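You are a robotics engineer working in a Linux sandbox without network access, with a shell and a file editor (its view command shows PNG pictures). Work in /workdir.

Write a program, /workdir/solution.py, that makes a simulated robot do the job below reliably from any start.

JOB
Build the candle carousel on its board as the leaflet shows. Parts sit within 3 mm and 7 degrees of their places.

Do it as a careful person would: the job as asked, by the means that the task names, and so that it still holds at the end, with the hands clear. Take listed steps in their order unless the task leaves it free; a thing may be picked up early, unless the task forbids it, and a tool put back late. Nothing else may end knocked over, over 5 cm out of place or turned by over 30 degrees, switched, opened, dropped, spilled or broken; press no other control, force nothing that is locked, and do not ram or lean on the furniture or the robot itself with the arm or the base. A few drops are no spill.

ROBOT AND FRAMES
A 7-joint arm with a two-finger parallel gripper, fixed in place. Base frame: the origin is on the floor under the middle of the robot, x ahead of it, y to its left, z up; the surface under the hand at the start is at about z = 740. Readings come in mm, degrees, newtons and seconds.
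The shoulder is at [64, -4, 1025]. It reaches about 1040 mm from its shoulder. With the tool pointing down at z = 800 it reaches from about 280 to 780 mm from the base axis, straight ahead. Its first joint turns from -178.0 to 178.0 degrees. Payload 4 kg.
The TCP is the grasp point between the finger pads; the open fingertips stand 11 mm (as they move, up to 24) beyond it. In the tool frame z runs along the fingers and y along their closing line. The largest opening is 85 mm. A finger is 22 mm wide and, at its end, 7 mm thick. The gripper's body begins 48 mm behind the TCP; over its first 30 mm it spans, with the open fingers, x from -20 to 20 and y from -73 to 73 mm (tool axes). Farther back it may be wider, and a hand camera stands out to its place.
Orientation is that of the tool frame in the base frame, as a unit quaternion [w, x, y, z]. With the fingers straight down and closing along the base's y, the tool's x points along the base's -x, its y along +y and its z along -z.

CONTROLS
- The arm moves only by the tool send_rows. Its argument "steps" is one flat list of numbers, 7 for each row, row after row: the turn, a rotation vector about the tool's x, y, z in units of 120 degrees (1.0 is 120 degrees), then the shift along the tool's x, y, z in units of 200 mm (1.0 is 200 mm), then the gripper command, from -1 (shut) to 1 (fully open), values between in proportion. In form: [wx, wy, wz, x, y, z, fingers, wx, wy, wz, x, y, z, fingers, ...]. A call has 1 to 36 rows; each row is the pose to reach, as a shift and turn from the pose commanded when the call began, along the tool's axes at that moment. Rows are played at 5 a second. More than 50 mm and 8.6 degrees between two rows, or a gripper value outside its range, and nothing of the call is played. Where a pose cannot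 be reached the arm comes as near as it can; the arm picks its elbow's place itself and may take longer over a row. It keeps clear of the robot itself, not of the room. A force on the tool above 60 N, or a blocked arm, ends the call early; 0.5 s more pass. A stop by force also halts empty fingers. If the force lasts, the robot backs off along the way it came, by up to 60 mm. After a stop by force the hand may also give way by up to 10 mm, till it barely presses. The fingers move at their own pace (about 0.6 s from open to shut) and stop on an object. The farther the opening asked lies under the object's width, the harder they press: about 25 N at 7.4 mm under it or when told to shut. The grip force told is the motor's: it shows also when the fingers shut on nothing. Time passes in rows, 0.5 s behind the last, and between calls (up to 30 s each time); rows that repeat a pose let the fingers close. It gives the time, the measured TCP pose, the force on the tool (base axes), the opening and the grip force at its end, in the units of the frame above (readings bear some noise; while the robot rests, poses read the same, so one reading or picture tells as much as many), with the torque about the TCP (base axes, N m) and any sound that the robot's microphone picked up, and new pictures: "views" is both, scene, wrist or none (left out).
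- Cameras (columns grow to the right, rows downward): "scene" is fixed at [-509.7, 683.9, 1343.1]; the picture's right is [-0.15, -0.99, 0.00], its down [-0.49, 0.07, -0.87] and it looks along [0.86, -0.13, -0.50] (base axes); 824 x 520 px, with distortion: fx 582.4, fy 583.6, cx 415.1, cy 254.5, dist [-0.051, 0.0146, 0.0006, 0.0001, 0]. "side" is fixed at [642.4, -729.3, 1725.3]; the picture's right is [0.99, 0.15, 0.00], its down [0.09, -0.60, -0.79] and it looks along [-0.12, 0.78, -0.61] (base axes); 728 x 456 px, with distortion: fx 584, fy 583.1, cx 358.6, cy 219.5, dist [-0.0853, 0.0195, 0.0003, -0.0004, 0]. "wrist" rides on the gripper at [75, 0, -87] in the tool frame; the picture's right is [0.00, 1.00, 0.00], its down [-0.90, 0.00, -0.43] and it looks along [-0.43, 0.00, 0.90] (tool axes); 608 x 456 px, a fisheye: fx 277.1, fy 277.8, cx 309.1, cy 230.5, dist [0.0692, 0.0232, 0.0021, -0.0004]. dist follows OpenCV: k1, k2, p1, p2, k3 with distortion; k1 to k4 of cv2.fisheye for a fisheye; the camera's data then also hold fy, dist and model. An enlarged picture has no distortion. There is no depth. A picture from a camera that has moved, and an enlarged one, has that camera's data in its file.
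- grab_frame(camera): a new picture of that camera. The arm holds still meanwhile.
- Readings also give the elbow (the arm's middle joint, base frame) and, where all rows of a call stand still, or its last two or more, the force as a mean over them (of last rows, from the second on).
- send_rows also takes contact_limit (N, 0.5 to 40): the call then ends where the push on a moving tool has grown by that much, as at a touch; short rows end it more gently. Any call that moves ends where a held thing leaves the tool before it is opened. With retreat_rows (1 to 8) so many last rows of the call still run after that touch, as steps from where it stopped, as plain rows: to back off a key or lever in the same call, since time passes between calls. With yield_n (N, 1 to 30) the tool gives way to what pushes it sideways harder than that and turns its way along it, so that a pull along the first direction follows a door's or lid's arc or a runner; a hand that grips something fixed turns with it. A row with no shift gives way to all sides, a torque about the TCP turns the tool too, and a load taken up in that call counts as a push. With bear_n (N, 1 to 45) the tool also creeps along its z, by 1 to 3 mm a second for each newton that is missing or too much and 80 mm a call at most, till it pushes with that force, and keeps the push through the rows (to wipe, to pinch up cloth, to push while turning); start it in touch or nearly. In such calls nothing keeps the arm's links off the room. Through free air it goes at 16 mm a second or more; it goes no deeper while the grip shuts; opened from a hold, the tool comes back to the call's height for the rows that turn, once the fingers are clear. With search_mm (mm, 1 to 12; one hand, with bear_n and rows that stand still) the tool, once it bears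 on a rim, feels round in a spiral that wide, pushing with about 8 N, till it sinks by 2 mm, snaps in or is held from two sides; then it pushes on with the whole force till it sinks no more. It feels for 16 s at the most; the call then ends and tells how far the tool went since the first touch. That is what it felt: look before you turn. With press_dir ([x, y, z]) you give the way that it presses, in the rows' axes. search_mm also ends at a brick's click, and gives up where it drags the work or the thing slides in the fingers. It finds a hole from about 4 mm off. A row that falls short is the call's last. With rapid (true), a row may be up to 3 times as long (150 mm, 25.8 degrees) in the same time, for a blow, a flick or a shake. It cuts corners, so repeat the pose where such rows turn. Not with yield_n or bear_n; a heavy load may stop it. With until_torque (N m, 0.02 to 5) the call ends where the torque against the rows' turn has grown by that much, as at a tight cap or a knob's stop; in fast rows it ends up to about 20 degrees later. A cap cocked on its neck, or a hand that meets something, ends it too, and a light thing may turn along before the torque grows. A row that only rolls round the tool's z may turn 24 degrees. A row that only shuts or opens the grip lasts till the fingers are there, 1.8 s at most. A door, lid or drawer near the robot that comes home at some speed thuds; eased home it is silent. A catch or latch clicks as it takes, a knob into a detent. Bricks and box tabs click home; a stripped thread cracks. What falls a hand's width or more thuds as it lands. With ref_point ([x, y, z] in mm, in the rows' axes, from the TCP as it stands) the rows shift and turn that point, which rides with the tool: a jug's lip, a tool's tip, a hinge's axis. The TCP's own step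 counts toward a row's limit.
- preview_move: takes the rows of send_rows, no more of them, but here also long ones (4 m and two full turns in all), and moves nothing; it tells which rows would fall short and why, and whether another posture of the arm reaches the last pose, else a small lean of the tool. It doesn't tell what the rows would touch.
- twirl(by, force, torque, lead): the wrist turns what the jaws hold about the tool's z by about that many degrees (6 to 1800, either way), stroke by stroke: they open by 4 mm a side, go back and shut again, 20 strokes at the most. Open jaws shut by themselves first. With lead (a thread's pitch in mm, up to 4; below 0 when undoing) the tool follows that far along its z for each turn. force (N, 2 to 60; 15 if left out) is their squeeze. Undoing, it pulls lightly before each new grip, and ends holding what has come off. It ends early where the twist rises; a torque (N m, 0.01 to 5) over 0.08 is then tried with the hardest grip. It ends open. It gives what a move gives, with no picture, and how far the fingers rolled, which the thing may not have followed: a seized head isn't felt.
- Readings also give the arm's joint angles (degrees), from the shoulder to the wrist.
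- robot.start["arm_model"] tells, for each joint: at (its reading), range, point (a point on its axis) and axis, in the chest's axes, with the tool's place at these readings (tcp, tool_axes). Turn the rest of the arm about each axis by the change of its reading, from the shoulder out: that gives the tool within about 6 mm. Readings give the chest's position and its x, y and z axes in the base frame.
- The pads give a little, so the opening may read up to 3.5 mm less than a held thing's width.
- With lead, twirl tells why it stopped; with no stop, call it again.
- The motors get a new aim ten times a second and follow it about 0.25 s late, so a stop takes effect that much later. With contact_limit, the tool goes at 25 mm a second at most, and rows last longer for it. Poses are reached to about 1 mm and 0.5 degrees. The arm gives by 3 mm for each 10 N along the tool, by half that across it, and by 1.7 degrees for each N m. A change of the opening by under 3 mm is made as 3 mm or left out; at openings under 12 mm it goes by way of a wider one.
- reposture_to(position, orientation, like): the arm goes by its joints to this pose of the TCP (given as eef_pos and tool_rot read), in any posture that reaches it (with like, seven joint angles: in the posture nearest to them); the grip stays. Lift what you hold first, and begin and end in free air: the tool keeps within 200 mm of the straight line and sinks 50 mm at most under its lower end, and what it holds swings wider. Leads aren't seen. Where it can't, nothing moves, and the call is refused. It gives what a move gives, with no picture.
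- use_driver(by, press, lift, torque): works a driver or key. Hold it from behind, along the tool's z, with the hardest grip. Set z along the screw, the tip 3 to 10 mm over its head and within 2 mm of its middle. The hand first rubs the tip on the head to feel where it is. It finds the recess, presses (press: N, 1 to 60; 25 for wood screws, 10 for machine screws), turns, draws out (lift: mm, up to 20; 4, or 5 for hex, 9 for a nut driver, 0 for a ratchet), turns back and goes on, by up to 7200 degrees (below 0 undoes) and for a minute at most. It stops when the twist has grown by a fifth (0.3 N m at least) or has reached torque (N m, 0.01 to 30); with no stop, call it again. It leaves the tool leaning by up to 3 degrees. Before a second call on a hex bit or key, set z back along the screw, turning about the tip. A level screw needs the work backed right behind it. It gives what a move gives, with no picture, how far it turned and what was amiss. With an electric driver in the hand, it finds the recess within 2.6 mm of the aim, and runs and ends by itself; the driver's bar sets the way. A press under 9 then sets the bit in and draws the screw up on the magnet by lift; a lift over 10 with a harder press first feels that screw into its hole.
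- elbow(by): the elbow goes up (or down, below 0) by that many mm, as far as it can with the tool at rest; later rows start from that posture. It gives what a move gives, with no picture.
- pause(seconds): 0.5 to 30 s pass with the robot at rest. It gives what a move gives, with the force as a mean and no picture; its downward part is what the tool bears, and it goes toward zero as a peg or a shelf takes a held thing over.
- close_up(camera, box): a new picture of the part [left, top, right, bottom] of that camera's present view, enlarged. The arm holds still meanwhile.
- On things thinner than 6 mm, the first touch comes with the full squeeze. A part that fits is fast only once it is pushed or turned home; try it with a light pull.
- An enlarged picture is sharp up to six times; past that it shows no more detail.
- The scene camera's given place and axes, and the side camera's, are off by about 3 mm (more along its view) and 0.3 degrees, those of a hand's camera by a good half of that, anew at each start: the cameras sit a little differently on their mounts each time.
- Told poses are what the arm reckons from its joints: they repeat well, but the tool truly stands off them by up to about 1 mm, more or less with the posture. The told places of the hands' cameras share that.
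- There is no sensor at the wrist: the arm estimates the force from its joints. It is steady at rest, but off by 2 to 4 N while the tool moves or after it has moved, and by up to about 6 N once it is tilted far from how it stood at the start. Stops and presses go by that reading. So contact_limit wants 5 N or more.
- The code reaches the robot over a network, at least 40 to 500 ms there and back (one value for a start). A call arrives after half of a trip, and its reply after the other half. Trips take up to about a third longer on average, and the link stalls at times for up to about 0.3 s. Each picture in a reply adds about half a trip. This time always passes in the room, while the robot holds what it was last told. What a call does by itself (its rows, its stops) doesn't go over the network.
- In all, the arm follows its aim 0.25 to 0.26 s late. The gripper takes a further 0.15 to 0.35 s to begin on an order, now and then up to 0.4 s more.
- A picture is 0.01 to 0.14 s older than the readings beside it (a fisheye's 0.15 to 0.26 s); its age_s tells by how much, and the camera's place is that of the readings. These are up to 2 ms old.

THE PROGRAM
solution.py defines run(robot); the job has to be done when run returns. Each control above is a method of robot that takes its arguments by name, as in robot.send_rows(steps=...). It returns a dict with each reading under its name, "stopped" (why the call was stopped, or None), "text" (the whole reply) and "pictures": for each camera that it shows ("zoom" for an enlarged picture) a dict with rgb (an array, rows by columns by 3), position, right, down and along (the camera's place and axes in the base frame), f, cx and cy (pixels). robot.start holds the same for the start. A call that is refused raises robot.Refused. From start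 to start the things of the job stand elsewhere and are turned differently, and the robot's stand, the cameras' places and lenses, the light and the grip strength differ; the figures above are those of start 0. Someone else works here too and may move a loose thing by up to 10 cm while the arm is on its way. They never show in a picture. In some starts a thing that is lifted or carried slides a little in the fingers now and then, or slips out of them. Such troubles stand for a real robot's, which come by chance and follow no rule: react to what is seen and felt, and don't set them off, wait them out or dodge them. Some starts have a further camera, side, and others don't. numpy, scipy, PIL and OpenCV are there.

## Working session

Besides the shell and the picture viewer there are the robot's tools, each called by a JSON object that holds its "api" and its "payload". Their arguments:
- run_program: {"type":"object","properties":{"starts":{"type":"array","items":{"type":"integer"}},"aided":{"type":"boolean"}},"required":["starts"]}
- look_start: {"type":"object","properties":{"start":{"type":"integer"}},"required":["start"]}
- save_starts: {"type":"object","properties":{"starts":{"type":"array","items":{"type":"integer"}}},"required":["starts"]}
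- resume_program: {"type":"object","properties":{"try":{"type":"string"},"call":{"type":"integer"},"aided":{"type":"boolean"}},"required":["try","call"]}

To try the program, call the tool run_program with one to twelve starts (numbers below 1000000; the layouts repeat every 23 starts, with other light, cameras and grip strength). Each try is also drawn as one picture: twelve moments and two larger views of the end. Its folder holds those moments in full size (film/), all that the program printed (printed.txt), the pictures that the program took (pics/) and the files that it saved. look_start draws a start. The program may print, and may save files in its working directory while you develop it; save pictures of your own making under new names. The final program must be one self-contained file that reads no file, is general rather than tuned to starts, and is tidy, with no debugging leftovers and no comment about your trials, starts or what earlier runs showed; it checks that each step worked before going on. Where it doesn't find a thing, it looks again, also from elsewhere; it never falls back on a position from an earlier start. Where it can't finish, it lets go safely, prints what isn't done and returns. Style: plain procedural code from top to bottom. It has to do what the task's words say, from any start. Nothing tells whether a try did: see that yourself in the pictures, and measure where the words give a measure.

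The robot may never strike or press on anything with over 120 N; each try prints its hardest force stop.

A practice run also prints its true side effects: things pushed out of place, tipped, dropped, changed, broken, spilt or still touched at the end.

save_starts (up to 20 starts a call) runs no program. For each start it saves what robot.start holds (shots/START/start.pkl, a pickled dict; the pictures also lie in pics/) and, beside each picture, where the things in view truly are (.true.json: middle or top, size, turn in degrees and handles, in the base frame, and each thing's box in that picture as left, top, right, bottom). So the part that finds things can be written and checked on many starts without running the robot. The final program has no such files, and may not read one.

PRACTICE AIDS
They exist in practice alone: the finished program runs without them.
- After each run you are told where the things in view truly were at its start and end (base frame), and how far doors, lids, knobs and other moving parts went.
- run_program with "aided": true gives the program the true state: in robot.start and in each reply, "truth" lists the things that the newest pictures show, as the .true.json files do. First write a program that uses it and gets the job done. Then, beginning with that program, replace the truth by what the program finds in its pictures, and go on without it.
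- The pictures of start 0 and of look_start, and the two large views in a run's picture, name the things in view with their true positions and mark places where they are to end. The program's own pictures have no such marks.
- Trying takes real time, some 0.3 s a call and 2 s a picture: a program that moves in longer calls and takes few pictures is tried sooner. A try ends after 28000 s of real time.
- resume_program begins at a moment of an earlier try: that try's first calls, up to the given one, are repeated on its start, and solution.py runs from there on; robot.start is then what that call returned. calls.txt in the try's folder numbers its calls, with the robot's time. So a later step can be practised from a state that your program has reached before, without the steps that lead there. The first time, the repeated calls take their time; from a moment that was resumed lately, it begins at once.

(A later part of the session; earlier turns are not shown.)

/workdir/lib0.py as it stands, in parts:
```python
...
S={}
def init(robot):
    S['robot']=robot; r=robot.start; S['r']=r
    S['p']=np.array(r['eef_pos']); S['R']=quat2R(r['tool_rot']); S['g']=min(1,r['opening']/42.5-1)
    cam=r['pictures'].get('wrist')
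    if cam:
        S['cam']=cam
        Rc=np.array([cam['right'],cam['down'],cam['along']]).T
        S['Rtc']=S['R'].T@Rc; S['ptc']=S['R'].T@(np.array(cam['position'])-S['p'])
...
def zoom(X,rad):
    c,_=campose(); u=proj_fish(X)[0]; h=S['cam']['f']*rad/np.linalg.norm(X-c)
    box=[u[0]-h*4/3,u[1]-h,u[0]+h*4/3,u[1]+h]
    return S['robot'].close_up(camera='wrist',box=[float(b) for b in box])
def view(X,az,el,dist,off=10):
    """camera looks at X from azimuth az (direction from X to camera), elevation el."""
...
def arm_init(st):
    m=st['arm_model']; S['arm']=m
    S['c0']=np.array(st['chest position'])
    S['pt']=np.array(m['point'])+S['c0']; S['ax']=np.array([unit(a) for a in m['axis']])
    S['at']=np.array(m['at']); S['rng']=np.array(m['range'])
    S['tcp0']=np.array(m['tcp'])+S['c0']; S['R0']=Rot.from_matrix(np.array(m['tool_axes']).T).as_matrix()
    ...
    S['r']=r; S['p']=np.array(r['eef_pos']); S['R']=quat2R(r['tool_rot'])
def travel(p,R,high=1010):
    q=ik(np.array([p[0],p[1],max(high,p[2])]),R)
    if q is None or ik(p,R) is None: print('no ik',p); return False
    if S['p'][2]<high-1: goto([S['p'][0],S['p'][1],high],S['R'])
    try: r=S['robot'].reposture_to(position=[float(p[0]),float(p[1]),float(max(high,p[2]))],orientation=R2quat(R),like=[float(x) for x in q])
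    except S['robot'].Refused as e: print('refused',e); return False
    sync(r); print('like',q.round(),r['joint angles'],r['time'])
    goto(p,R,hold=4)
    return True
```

```bash
cd /workdir; ls -la --time-style=full-iso runs/*/ | grep -v '^total' | tail -22; cat runs/004_start0/printed.txt | cut -c1-200 | head -60;  ls runs/004_start0/pics/*.png
```

```text
-rw-r--r-- 1 agent agent   10077 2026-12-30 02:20:54.647902350 +0000 printed.txt
-rw-r--r-- 1 agent agent    1149 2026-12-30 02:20:34.356953585 +0000 solution.py

runs/004_start0/:
drwxr-xr-x 4 agent agent    4096 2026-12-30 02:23:43.579894764 +0000 .
drwxr-xr-x 6 agent agent    4096 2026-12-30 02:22:28.275898146 +0000 ..
-rw-r--r-- 1 agent agent      73 1970-01-01 00:00:00.000000000 +0000 calls.txt
drwxr-xr-x 2 agent agent    4096 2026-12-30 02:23:43.567894764 +0000 film
-rw-r--r-- 1 agent agent 1212080 1970-01-01 00:00:00.000000000 +0000 film.png
drwxr-xr-x 2 agent agent    4096 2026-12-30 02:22:39.400970938 +0000 pics
-rw-r--r-- 1 agent agent    1095 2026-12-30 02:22:39.447897644 +0000 printed.txt
-rw-r--r-- 1 agent agent    1704 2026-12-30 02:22:24.114163035 +0000 solution.py

runs/004_start14/:
drwxr-xr-x 4 agent agent    4096 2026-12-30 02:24:24.235892938 +0000 .
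drwxr-xr-x 6 agent agent    4096 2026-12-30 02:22:28.275898146 +0000 ..
-rw-r--r-- 1 agent agent     163 1970-01-01 00:00:00.000000000 +0000 calls.txt
drwxr-xr-x 2 agent agent    4096 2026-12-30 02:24:24.227892938 +0000 film
-rw-r--r-- 1 agent agent 1202079 1970-01-01 00:00:00.000000000 +0000 film.png
drwxr-xr-x 2 agent agent    4096 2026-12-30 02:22:33.192526251 +0000 pics
-rw-r--r-- 1 agent agent       0 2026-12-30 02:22:28.570523202 +0000 printed.txt
-rw-r--r-- 1 agent agent    1704 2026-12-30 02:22:28.282846256 +0000 solution.py
like [36. 52.  0. 36. -4. 69. 10.] [35.9, 52.0, 1.1, 36.1, -5.0, 68.7, 10.5] 6.8
SHOT tree [692. 484. 752.] 45 88 190 [672. 464. 832.] 9.2
no ik [775.38612911 118.75998689 830.53681793]
no ik [786.07433712 330.28253365 876.51245101]
Traceback (most recent call last):
  File "solution.py", line 19, in run
    zoom(np.array([761,321,757.])-55*np.array([-.37,.93,0]),45)
    ~~~~^^^^^^^^^^^^^^^^^^^^^^^^^^^^^^^^^^^^^^^^^^^^^^^^^^^^^^^
  File "/workdir/lib0.py", line 49, in zoom
    return S['robot'].close_up(camera='wrist',box=[float(b) for b in box])
           ~~~~~~~~~~~~~~~~~~~^^^^^^^^^^^^^^^^^^^^^^^^^^^^^^^^^^^^^^^^^^^^
Refused: 609.4097736195483 is not a number from 0 to 608
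runs/004_start0/pics/000_scene.png
runs/004_start0/pics/000_side.png
runs/004_start0/pics/000_wrist.png
runs/004_start0/pics/004_zoom.png
runs/004_start0/pics/005_zoom.png
```

```bash
cd /workdir; python3 - <<'E'
s=open('lib0.py').read()
s=s.replace("box=[u[0]-h*4/3,u[1]-h,u[0]+h*4/3,u[1]+h]","box=np.clip([u[0]-h,u[1]-h,u[0]+h,u[1]+h],0,[608,456,608,456])")
s=s.replace("high=1010","high=950")
open('lib0.py','w').write(s)
E
cat > solution.py <<'E'
import sys,os,time
sys.path.insert(0,'/workdir')
from lib0 import *
def run(robot):
    init(robot); arm_init(robot.start)
    T=robot.start['truth']
    def shot(name,X,az,el,dist,rad,zmin=815):
        X=np.array(X,float)
        p,R=view(X,az,el,dist,off=0)
        for k in range(20):
            if p[2]<zmin: dist+=10; p,R=view(X,az,el,dist,off=0)
        if travel(p,R):
            zoom(X,rad); print('SHOT',name,X,az,el,dist,p.round(),S['r']['time']); return True
    if T[0]['centre'][0]==20:
        shot('tree',[749,109,751],8,88,190,45)
        if shot('spindle',[761,321,757],22,88,280,100,925):
            zoom(np.array([761,321,757.])+55*np.array([-.37,.93,0]),50)
            zoom(np.array([761,321,757.])-55*np.array([-.37,.93,0]),50)
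        shot('tt',[556,130,776],25,88,200,60)
        shot('tt',[556,130,776],160,45,200,60)
        shot('tt',[556,130,776],260,45,200,60)
        shot('beam',[498,251,757],315,88,210,95)
        shot('base',[410,378,770],45,88,230,110)
        shot('base',[410,378,770],200,50,230,110)
        shot('hub',[295,526,778],45,88,190,42)
        shot('hub',[295,526,778],190,40,190,42)
        shot('vane',[168,624,763],45,88,190,62)
        shot('vane',[168,624,763],220,45,190,62)
        shot('vane',[293,680,768],135,88,190,62)
        shot('vane',[293,680,768],150,40,190,62)
        shot('tea',[240,417,761],45,88,170,30)
        shot('tea',[240,417,761],200,40,170,30)
        shot('post',[622,396,832],190,35,260,85)
    else:
        shot('tt',[473,32,775],270,30,200,60,790)
        shot('tree',[625,88,789],250,25,210,48,790)
        shot('spindle',[745,325,752],90,70,220,100)
        zoom(np.array([745,325,757.])+55*np.array([.77,.63,0]),50)
        zoom(np.array([745,325,757.])-55*np.array([.77,.63,0]),50)
        shot('tree',[686,370,752],120,80,200,45,840)
        shot('racks',[570,180,760],300,88,320,150)
        shot('racks',[260,570,760],45,88,300,170)
        shot('vane',[160,672,768],135,20,200,62,790)
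        shot('vane',[160,672,768],205,30,200,45,790)
E
```

```text
(no output)
```

{"api": "run_program", "payload": {"starts": [0,1], "aided": true}}

```text
start 0: the program ran to its end; ended at 164 s after 65 calls; force stops 0; side effects: none; picture: runs/005_start0/film.png
truly, at the start (base frame, mm): carousel tealight middle [20.0, 592.0, 755.0], turned 35.0 degrees; carousel tealight middle [119.0, 520.0, 761.0], turned -148.0 degrees; carousel tealight middle [178.0, 492.0, 761.0], turned 131.0 degrees; carousel tealight middle [240.0, 417.0, 761.0], turned -67.0 degrees; carousel post middle [622.0, 396.0, 832.0], turned -45.0 degrees; carousel post middle [668.0, 350.0, 832.0], turned -45.0 degrees; carousel turntable middle [556.0, 130.0, 776.0], turned -70.0 degrees; little tree middle [749.0, 109.0, 751.0], turned 78.0 degrees; little tree middle [692.0, 484.0, 752.0], turned 138.0 degrees; little tree middle [675.0, 265.0, 770.0], turned -5.0 degrees; carousel beam middle [498.0, 251.0, 757.0], turned 45.0 degrees; carousel spindle middle [761.0, 321.0, 757.0], turned -158.0 degrees; carousel hub middle [295.0, 526.0, 778.0], turned 110.0 degrees; carousel vane middle [229.0, 740.0, 754.0], turned -18.0 degrees; carousel vane middle [168.0, 624.0, 763.0], turned 152.0 degrees; carousel vane middle [293.0, 680.0, 768.0], turned 45.0 degrees
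truly, at the end (base frame, mm): carousel tealight middle [20.0, 592.0, 755.0], turned 35.0 degrees; carousel tealight middle [119.0, 520.0, 761.0], turned -148.0 degrees; carousel tealight middle [178.0, 492.0, 761.0], turned 131.0 degrees; carousel tealight middle [240.0, 417.0, 761.0], turned -67.0 degrees; carousel post middle [622.0, 396.0, 832.0], turned -45.0 degrees; carousel post middle [668.0, 350.0, 832.0], turned -45.0 degrees; carousel turntable middle [556.0, 130.0, 776.0], turned -70.0 degrees; little tree middle [749.0, 109.0, 751.0], turned 78.0 degrees; little tree middle [692.0, 484.0, 752.0], turned 138.0 degrees; little tree middle [675.0, 265.0, 770.0], turned -5.0 degrees; carousel beam middle [498.0, 251.0, 757.0], turned 45.0 degrees; carousel spindle middle [761.0, 321.0, 757.0], turned -158.0 degrees; carousel hub middle [295.0, 526.0, 778.0], turned 110.0 degrees; carousel vane middle [229.0, 740.0, 754.0], turned -18.0 degrees; carousel vane middle [168.0, 624.0, 763.0], turned 152.0 degrees; carousel vane middle [293.0, 680.0, 768.0], turned 45.0 degrees
like [ 9. 38.  0. 75.  1. 43. -1.] [9.9, 37.8, 1.4, 75.2, -0.5, 43.7, -0.7] 7.4
SHOT tree [749. 109. 751.] 8 88 190 [721. 105. 831.] 9.5
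like [25. 49.  0. 54.  2. 54. -4.] [24.8, 48.8, -0.8, 53.8, 2.4, 54.0, -4.1] 13.9
SHOT spindle [761. 321. 757.] 22 88 280 [738. 312. 926.] 16.3
like [ 10.  16.   0. 112. -12.  29.  24.] [9.0, 16.4, -1.5, 111.6, -11.1, 29.7, 23.5] 21.9
SHOT tt [556. 130. 776.] 25 88 200 [531. 118. 866.] 23.8
like [ 26.  20.   0. 105.  21.  43. 120.] [24.7, 20.0, -1.9, 104.4, 21.2, 43.8, 119.5] 31.0
SHOT tt [556. 130. 776.] 160 45 200 [518. 144. 860.] 33.1
like [ -2.  28.   0.  92. -23.  60. -87.] [-1.0, 27.8, 0.9, 91.7, -23.1, 59.6, -86.3] 45.9
SHOT tt [556. 130. 776.] 260 45 200 [549.  90. 860.] 48.0
like [  47.   30.    0.   89.   26.   64. -104.] [47.9, 30.3, 1.7, 88.8, 25.0, 63.8, -103.2] 53.0
SHOT beam [498. 251. 757.] 315 88 210 [478. 270. 857.] 55.2
like [ 48.  16.   0. 112.   2.  28.  -5.] [46.7, 16.4, -1.3, 111.9, 3.3, 28.2, -5.8] 63.0
SHOT base [410. 378. 770.] 45 88 230 [391. 359. 890.] 64.9
like [ 56.  20.   0. 104.  12.  46. 137.] [54.8, 19.5, -0.8, 103.6, 11.9, 45.7, 136.9] 74.6
SHOT base [410. 378. 770.] 200 50 230 [361. 360. 881.] 76.5
like [ 73.  25.   0.  99.  18.  37. -40.] [73.5, 24.8, 0.6, 98.4, 17.9, 37.3, -40.2] 87.8
SHOT hub [295. 526. 778.] 45 88 190 [275. 506. 858.] 89.9
like [82. 32.  0. 86. 28. 57. 94.] [79.9, 32.5, -3.2, 85.6, 29.8, 57.9, 92.3] 99.2
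SHOT hub [295. 526. 778.] 190 40 190 [255. 519. 852.] 101.4
like [ 90.  34.   0.  82.  22.  49. -57.] [89.9, 34.1, 0.3, 82.2, 21.7, 48.8, -57.0] 111.5
SHOT vane [168. 624. 763.] 45 88 190 [148. 604. 843.] 113.6
like [ 90.  36.   0.  77.  18.  55. 122.] [88.0, 35.9, -3.0, 77.5, 20.7, 55.3, 119.8] 125.2
SHOT vane [168. 624. 763.] 220 45 190 [142. 602. 840.] 127.3
like [ 59.  57.   0.  37. -23.  81.  78.] [58.2, 57.3, -3.6, 36.2, -19.9, 80.8, 77.2] 132.0
SHOT vane [293. 680. 768.] 135 88 190 [313. 660. 848.] 134.2
no ik [258.18751678 700.2685066  842.12738503]
like [ 77.  11.   0. 120.  24.  31. -50.] [78.2, 10.7, 1.9, 119.9, 22.9, 31.0, -48.9] 143.5
SHOT tea [240. 417. 761.] 45 88 170 [220. 397. 821.] 145.6
like [ 84.  17.   0. 112.  32.  45.  94.] [83.9, 16.6, -0.2, 111.9, 31.8, 44.7, 94.6] 155.6
SHOT tea [240. 417. 761.] 200 40 170 [216. 409. 822.] 157.7
like [ 49.  29.   0.  94.  31.  37. 120.] [47.6, 29.3, -1.2, 93.8, 31.5, 37.3, 119.3] 162.2
SHOT post [622. 396. 832.] 190 35 260 [520. 378. 942.] 164.0

start 1: the program ran to its end; ended at 45 s after 19 calls; force stops 0; side effects: none; picture: runs/005_start1/film.png
truly, at the start (base frame, mm): carousel tealight middle [75.0, 448.0, 761.0], turned 62.0 degrees; carousel tealight middle [153.0, 505.0, 761.0], turned 92.0 degrees; carousel tealight middle [177.0, 291.0, 757.0], turned 8.0 degrees; carousel tealight middle [281.0, 238.0, 761.0], turned 120.0 degrees; carousel post middle [587.0, 290.0, 832.0], turned -45.0 degrees; carousel post middle [633.0, 244.0, 832.0], turned -45.0 degrees; carousel turntable middle [473.0, 32.0, 775.0], turned -118.0 degrees; little tree middle [686.0, 370.0, 752.0], turned 125.0 degrees; little tree middle [640.0, 147.0, 789.0], turned 55.0 degrees; little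 tree middle [625.0, 88.0, 789.0], turned -149.0 degrees; carousel beam middle [463.0, 145.0, 757.0], turned 45.0 degrees; carousel spindle middle [745.0, 325.0, 752.0], turned 129.0 degrees; carousel hub middle [252.0, 419.0, 778.0], turned -35.0 degrees; carousel vane middle [193.0, 639.0, 768.0], turned 45.0 degrees; carousel vane middle [225.0, 606.0, 768.0], turned 45.0 degrees; carousel vane middle [258.0, 573.0, 768.0], turned 45.0 degrees
truly, at the end (base frame, mm): carousel tealight middle [75.0, 448.0, 761.0], turned 62.0 degrees; carousel tealight middle [153.0, 505.0, 761.0], turned 92.0 degrees; carousel tealight middle [177.0, 291.0, 757.0], turned 8.0 degrees; carousel tealight middle [281.0, 238.0, 761.0], turned 120.0 degrees; carousel post middle [587.0, 290.0, 832.0], turned -45.0 degrees; carousel post middle [633.0, 244.0, 832.0], turned -45.0 degrees; carousel turntable middle [473.0, 32.0, 775.0], turned -118.0 degrees; little tree middle [686.0, 370.0, 752.0], turned 125.0 degrees; little tree middle [640.0, 147.0, 789.0], turned 55.0 degrees; little tree middle [625.0, 88.0, 789.0], turned -149.0 degrees; carousel beam middle [463.0, 145.0, 757.0], turned 45.0 degrees; carousel spindle middle [745.0, 325.0, 752.0], turned 129.0 degrees; carousel hub middle [252.0, 419.0, 778.0], turned -35.0 degrees; carousel vane middle [193.0, 639.0, 768.0], turned 45.0 degrees; carousel vane middle [225.0, 606.0, 768.0], turned 45.0 degrees; carousel vane middle [258.0, 573.0, 768.0], turned 45.0 degrees
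like [-27.  30.   0.  97. -32.  74. -49.] [-26.0, 29.6, 0.8, 96.7, -32.4, 73.7, -48.3] 8.9
SHOT tt [473.  32. 775.] 270 30 200 [473. -29. 846.] 11.2
like [-20.  35.   0.  90. -45.  64. -66.] [-18.9, 35.4, 1.4, 89.5, -45.9, 64.4, -65.4] 15.3
SHOT tree [625.  88. 789.] 250 25 210 [599.  17. 859.] 17.6
no ik [744.78664    332.92978484 864.28555117]
no ik [693.39614047 356.76278893 844.26051897]
like [  35.   35.    0.   77.   25.   72. -103.] [36.5, 35.1, 2.7, 76.6, 23.2, 71.7, -102.4] 25.6
SHOT racks [570. 180. 760.] 300 88 320 [558. 201. 969.] 27.5
like [ 78.  29.   0.  91.  19.  41. -46.] [77.5, 29.1, -0.9, 91.2, 19.6, 41.5, -45.7] 32.0
SHOT racks [260. 570. 760.] 45 88 300 [243. 553. 949.] 34.0
no ik [108.71184984 722.98641355 827.26079055]
like [101.  44.   0.  68.  38.  64.  88.] [100.1, 44.4, -1.8, 68.2, 39.0, 64.5, 87.1] 42.4
SHOT vane [160. 672. 768.] 205 30 200 [105. 646. 839.] 44.7
```

```bash
cd /workdir; cat runs/005_start*/printed.txt | grep -v ^like | cut -c1-200 | head -60;  ls runs/005_start*/pics/*zoom.png | tr '\n' ' '
cat > mont.py <<'E'
import sys
from PIL import Image, ImageDraw
out,cols,size=sys.argv[1],int(sys.argv[2]),int(sys.argv[3]); fs=sys.argv[4:]
ims=[Image.open(f).convert('RGB') for f in fs]
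ims=[i.resize((size,int(size*i.height/i.width)),Image.LANCZOS) if i.width!=size else i for i in ims]
h=max(i.height for i in ims)
W=Image.new('RGB',(cols*size,h*((len(ims)+cols-1)//cols)))
for k,(f,i) in enumerate(zip(fs,ims)):
    ImageDraw.Draw(i).text((3,3),f.split('/')[-1],fill=(255,255,0))
    W.paste(i,((k%cols)*size,(k//cols)*h))
W.save(out)
E
python3 mont.py v/a.png 3 520 runs/004_start14/pics/00[1-5]_zoom.png
```

```text
SHOT tree [749. 109. 751.] 8 88 190 [721. 105. 831.] 9.5
SHOT spindle [761. 321. 757.] 22 88 280 [738. 312. 926.] 16.3
SHOT tt [556. 130. 776.] 25 88 200 [531. 118. 866.] 23.8
SHOT tt [556. 130. 776.] 160 45 200 [518. 144. 860.] 33.1
SHOT tt [556. 130. 776.] 260 45 200 [549.  90. 860.] 48.0
SHOT beam [498. 251. 757.] 315 88 210 [478. 270. 857.] 55.2
SHOT base [410. 378. 770.] 45 88 230 [391. 359. 890.] 64.9
SHOT base [410. 378. 770.] 200 50 230 [361. 360. 881.] 76.5
SHOT hub [295. 526. 778.] 45 88 190 [275. 506. 858.] 89.9
SHOT hub [295. 526. 778.] 190 40 190 [255. 519. 852.] 101.4
SHOT vane [168. 624. 763.] 45 88 190 [148. 604. 843.] 113.6
SHOT vane [168. 624. 763.] 220 45 190 [142. 602. 840.] 127.3
SHOT vane [293. 680. 768.] 135 88 190 [313. 660. 848.] 134.2
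no ik [258.18751678 700.2685066  842.12738503]
SHOT tea [240. 417. 761.] 45 88 170 [220. 397. 821.] 145.6
SHOT tea [240. 417. 761.] 200 40 170 [216. 409. 822.] 157.7
SHOT post [622. 396. 832.] 190 35 260 [520. 378. 942.] 164.0
SHOT tt [473.  32. 775.] 270 30 200 [473. -29. 846.] 11.2
SHOT tree [625.  88. 789.] 250 25 210 [599.  17. 859.] 17.6
no ik [744.78664    332.92978484 864.28555117]
no ik [693.39614047 356.76278893 844.26051897]
SHOT racks [570. 180. 760.] 300 88 320 [558. 201. 969.] 27.5
SHOT racks [260. 570. 760.] 45 88 300 [243. 553. 949.] 34.0
no ik [108.71184984 722.98641355 827.26079055]
SHOT vane [160. 672. 768.] 205 30 200 [105. 646. 839.] 44.7
runs/005_start0/pics/004_zoom.png runs/005_start0/pics/009_zoom.png runs/005_start0/pics/010_zoom.png runs/005_start0/pics/011_zoom.png runs/005_start0/pics/016_zoom.png runs/005_start0/pics/021_zoom.png runs/005_start0/pics/026_zoom.png runs/005_start0/pics/031_zoom.png runs/005_start0/pics/036_zoom.png runs/005_start0/pics/041_zoom.png runs/005_start0/pics/046_zoom.png runs/005_start0/pics/051_zoom.png runs/005_start0/pics/056_zoom.png runs/005_start0/pics/061_zoom.png runs/005_start0/pics/066_zoom.png runs/005_start0/pics/071_zoom.png runs/005_start0/pics/076_zoom.png runs/005_start0/pics/081_zoom.png runs/005_start1/pics/004_zoom.png runs/005_start1/pics/009_zoom.png runs/005_start1/pics/010_zoom.png runs/005_start1/pics/011_zoom.png runs/005_start1/pics/017_zoom.png runs/005_start1/pics/021_zoom.png runs/005_start1/pics/025_zoom.png 
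```

View /workdir/v/a.png

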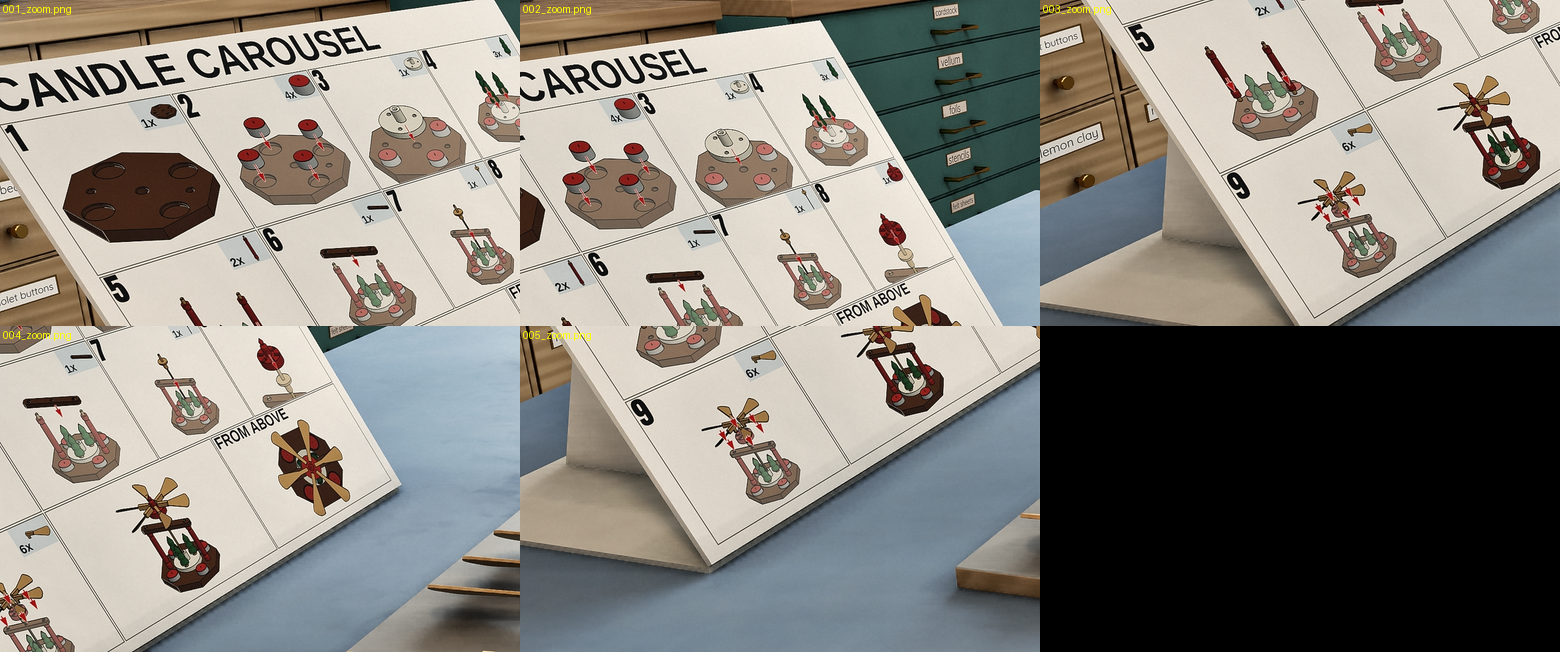

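```bash
cd /workdir; P=runs/005_start0/pics; python3 mont.py v/a.png 3 608 $P/004_zoom.png $P/009_zoom.png $P/010_zoom.png $P/016_zoom.png $P/021_zoom.png $P/031_zoom.png;  python3 mont.py v/b.png 3 608 $P/036_zoom.png $P/046_zoom.png $P/051_zoom.png $P/056_zoom.png $P/061_zoom.png $P/066_zoom.png; Q=runs/005_start1/pics;  python3 mont.py v/c.png 3 608 $P/076_zoom.png $P/081_zoom.png $Q/004_zoom.png $Q/009_zoom.png $Q/017_zoom.png $Q/025_zoom.png
```

```text
(no output)
```

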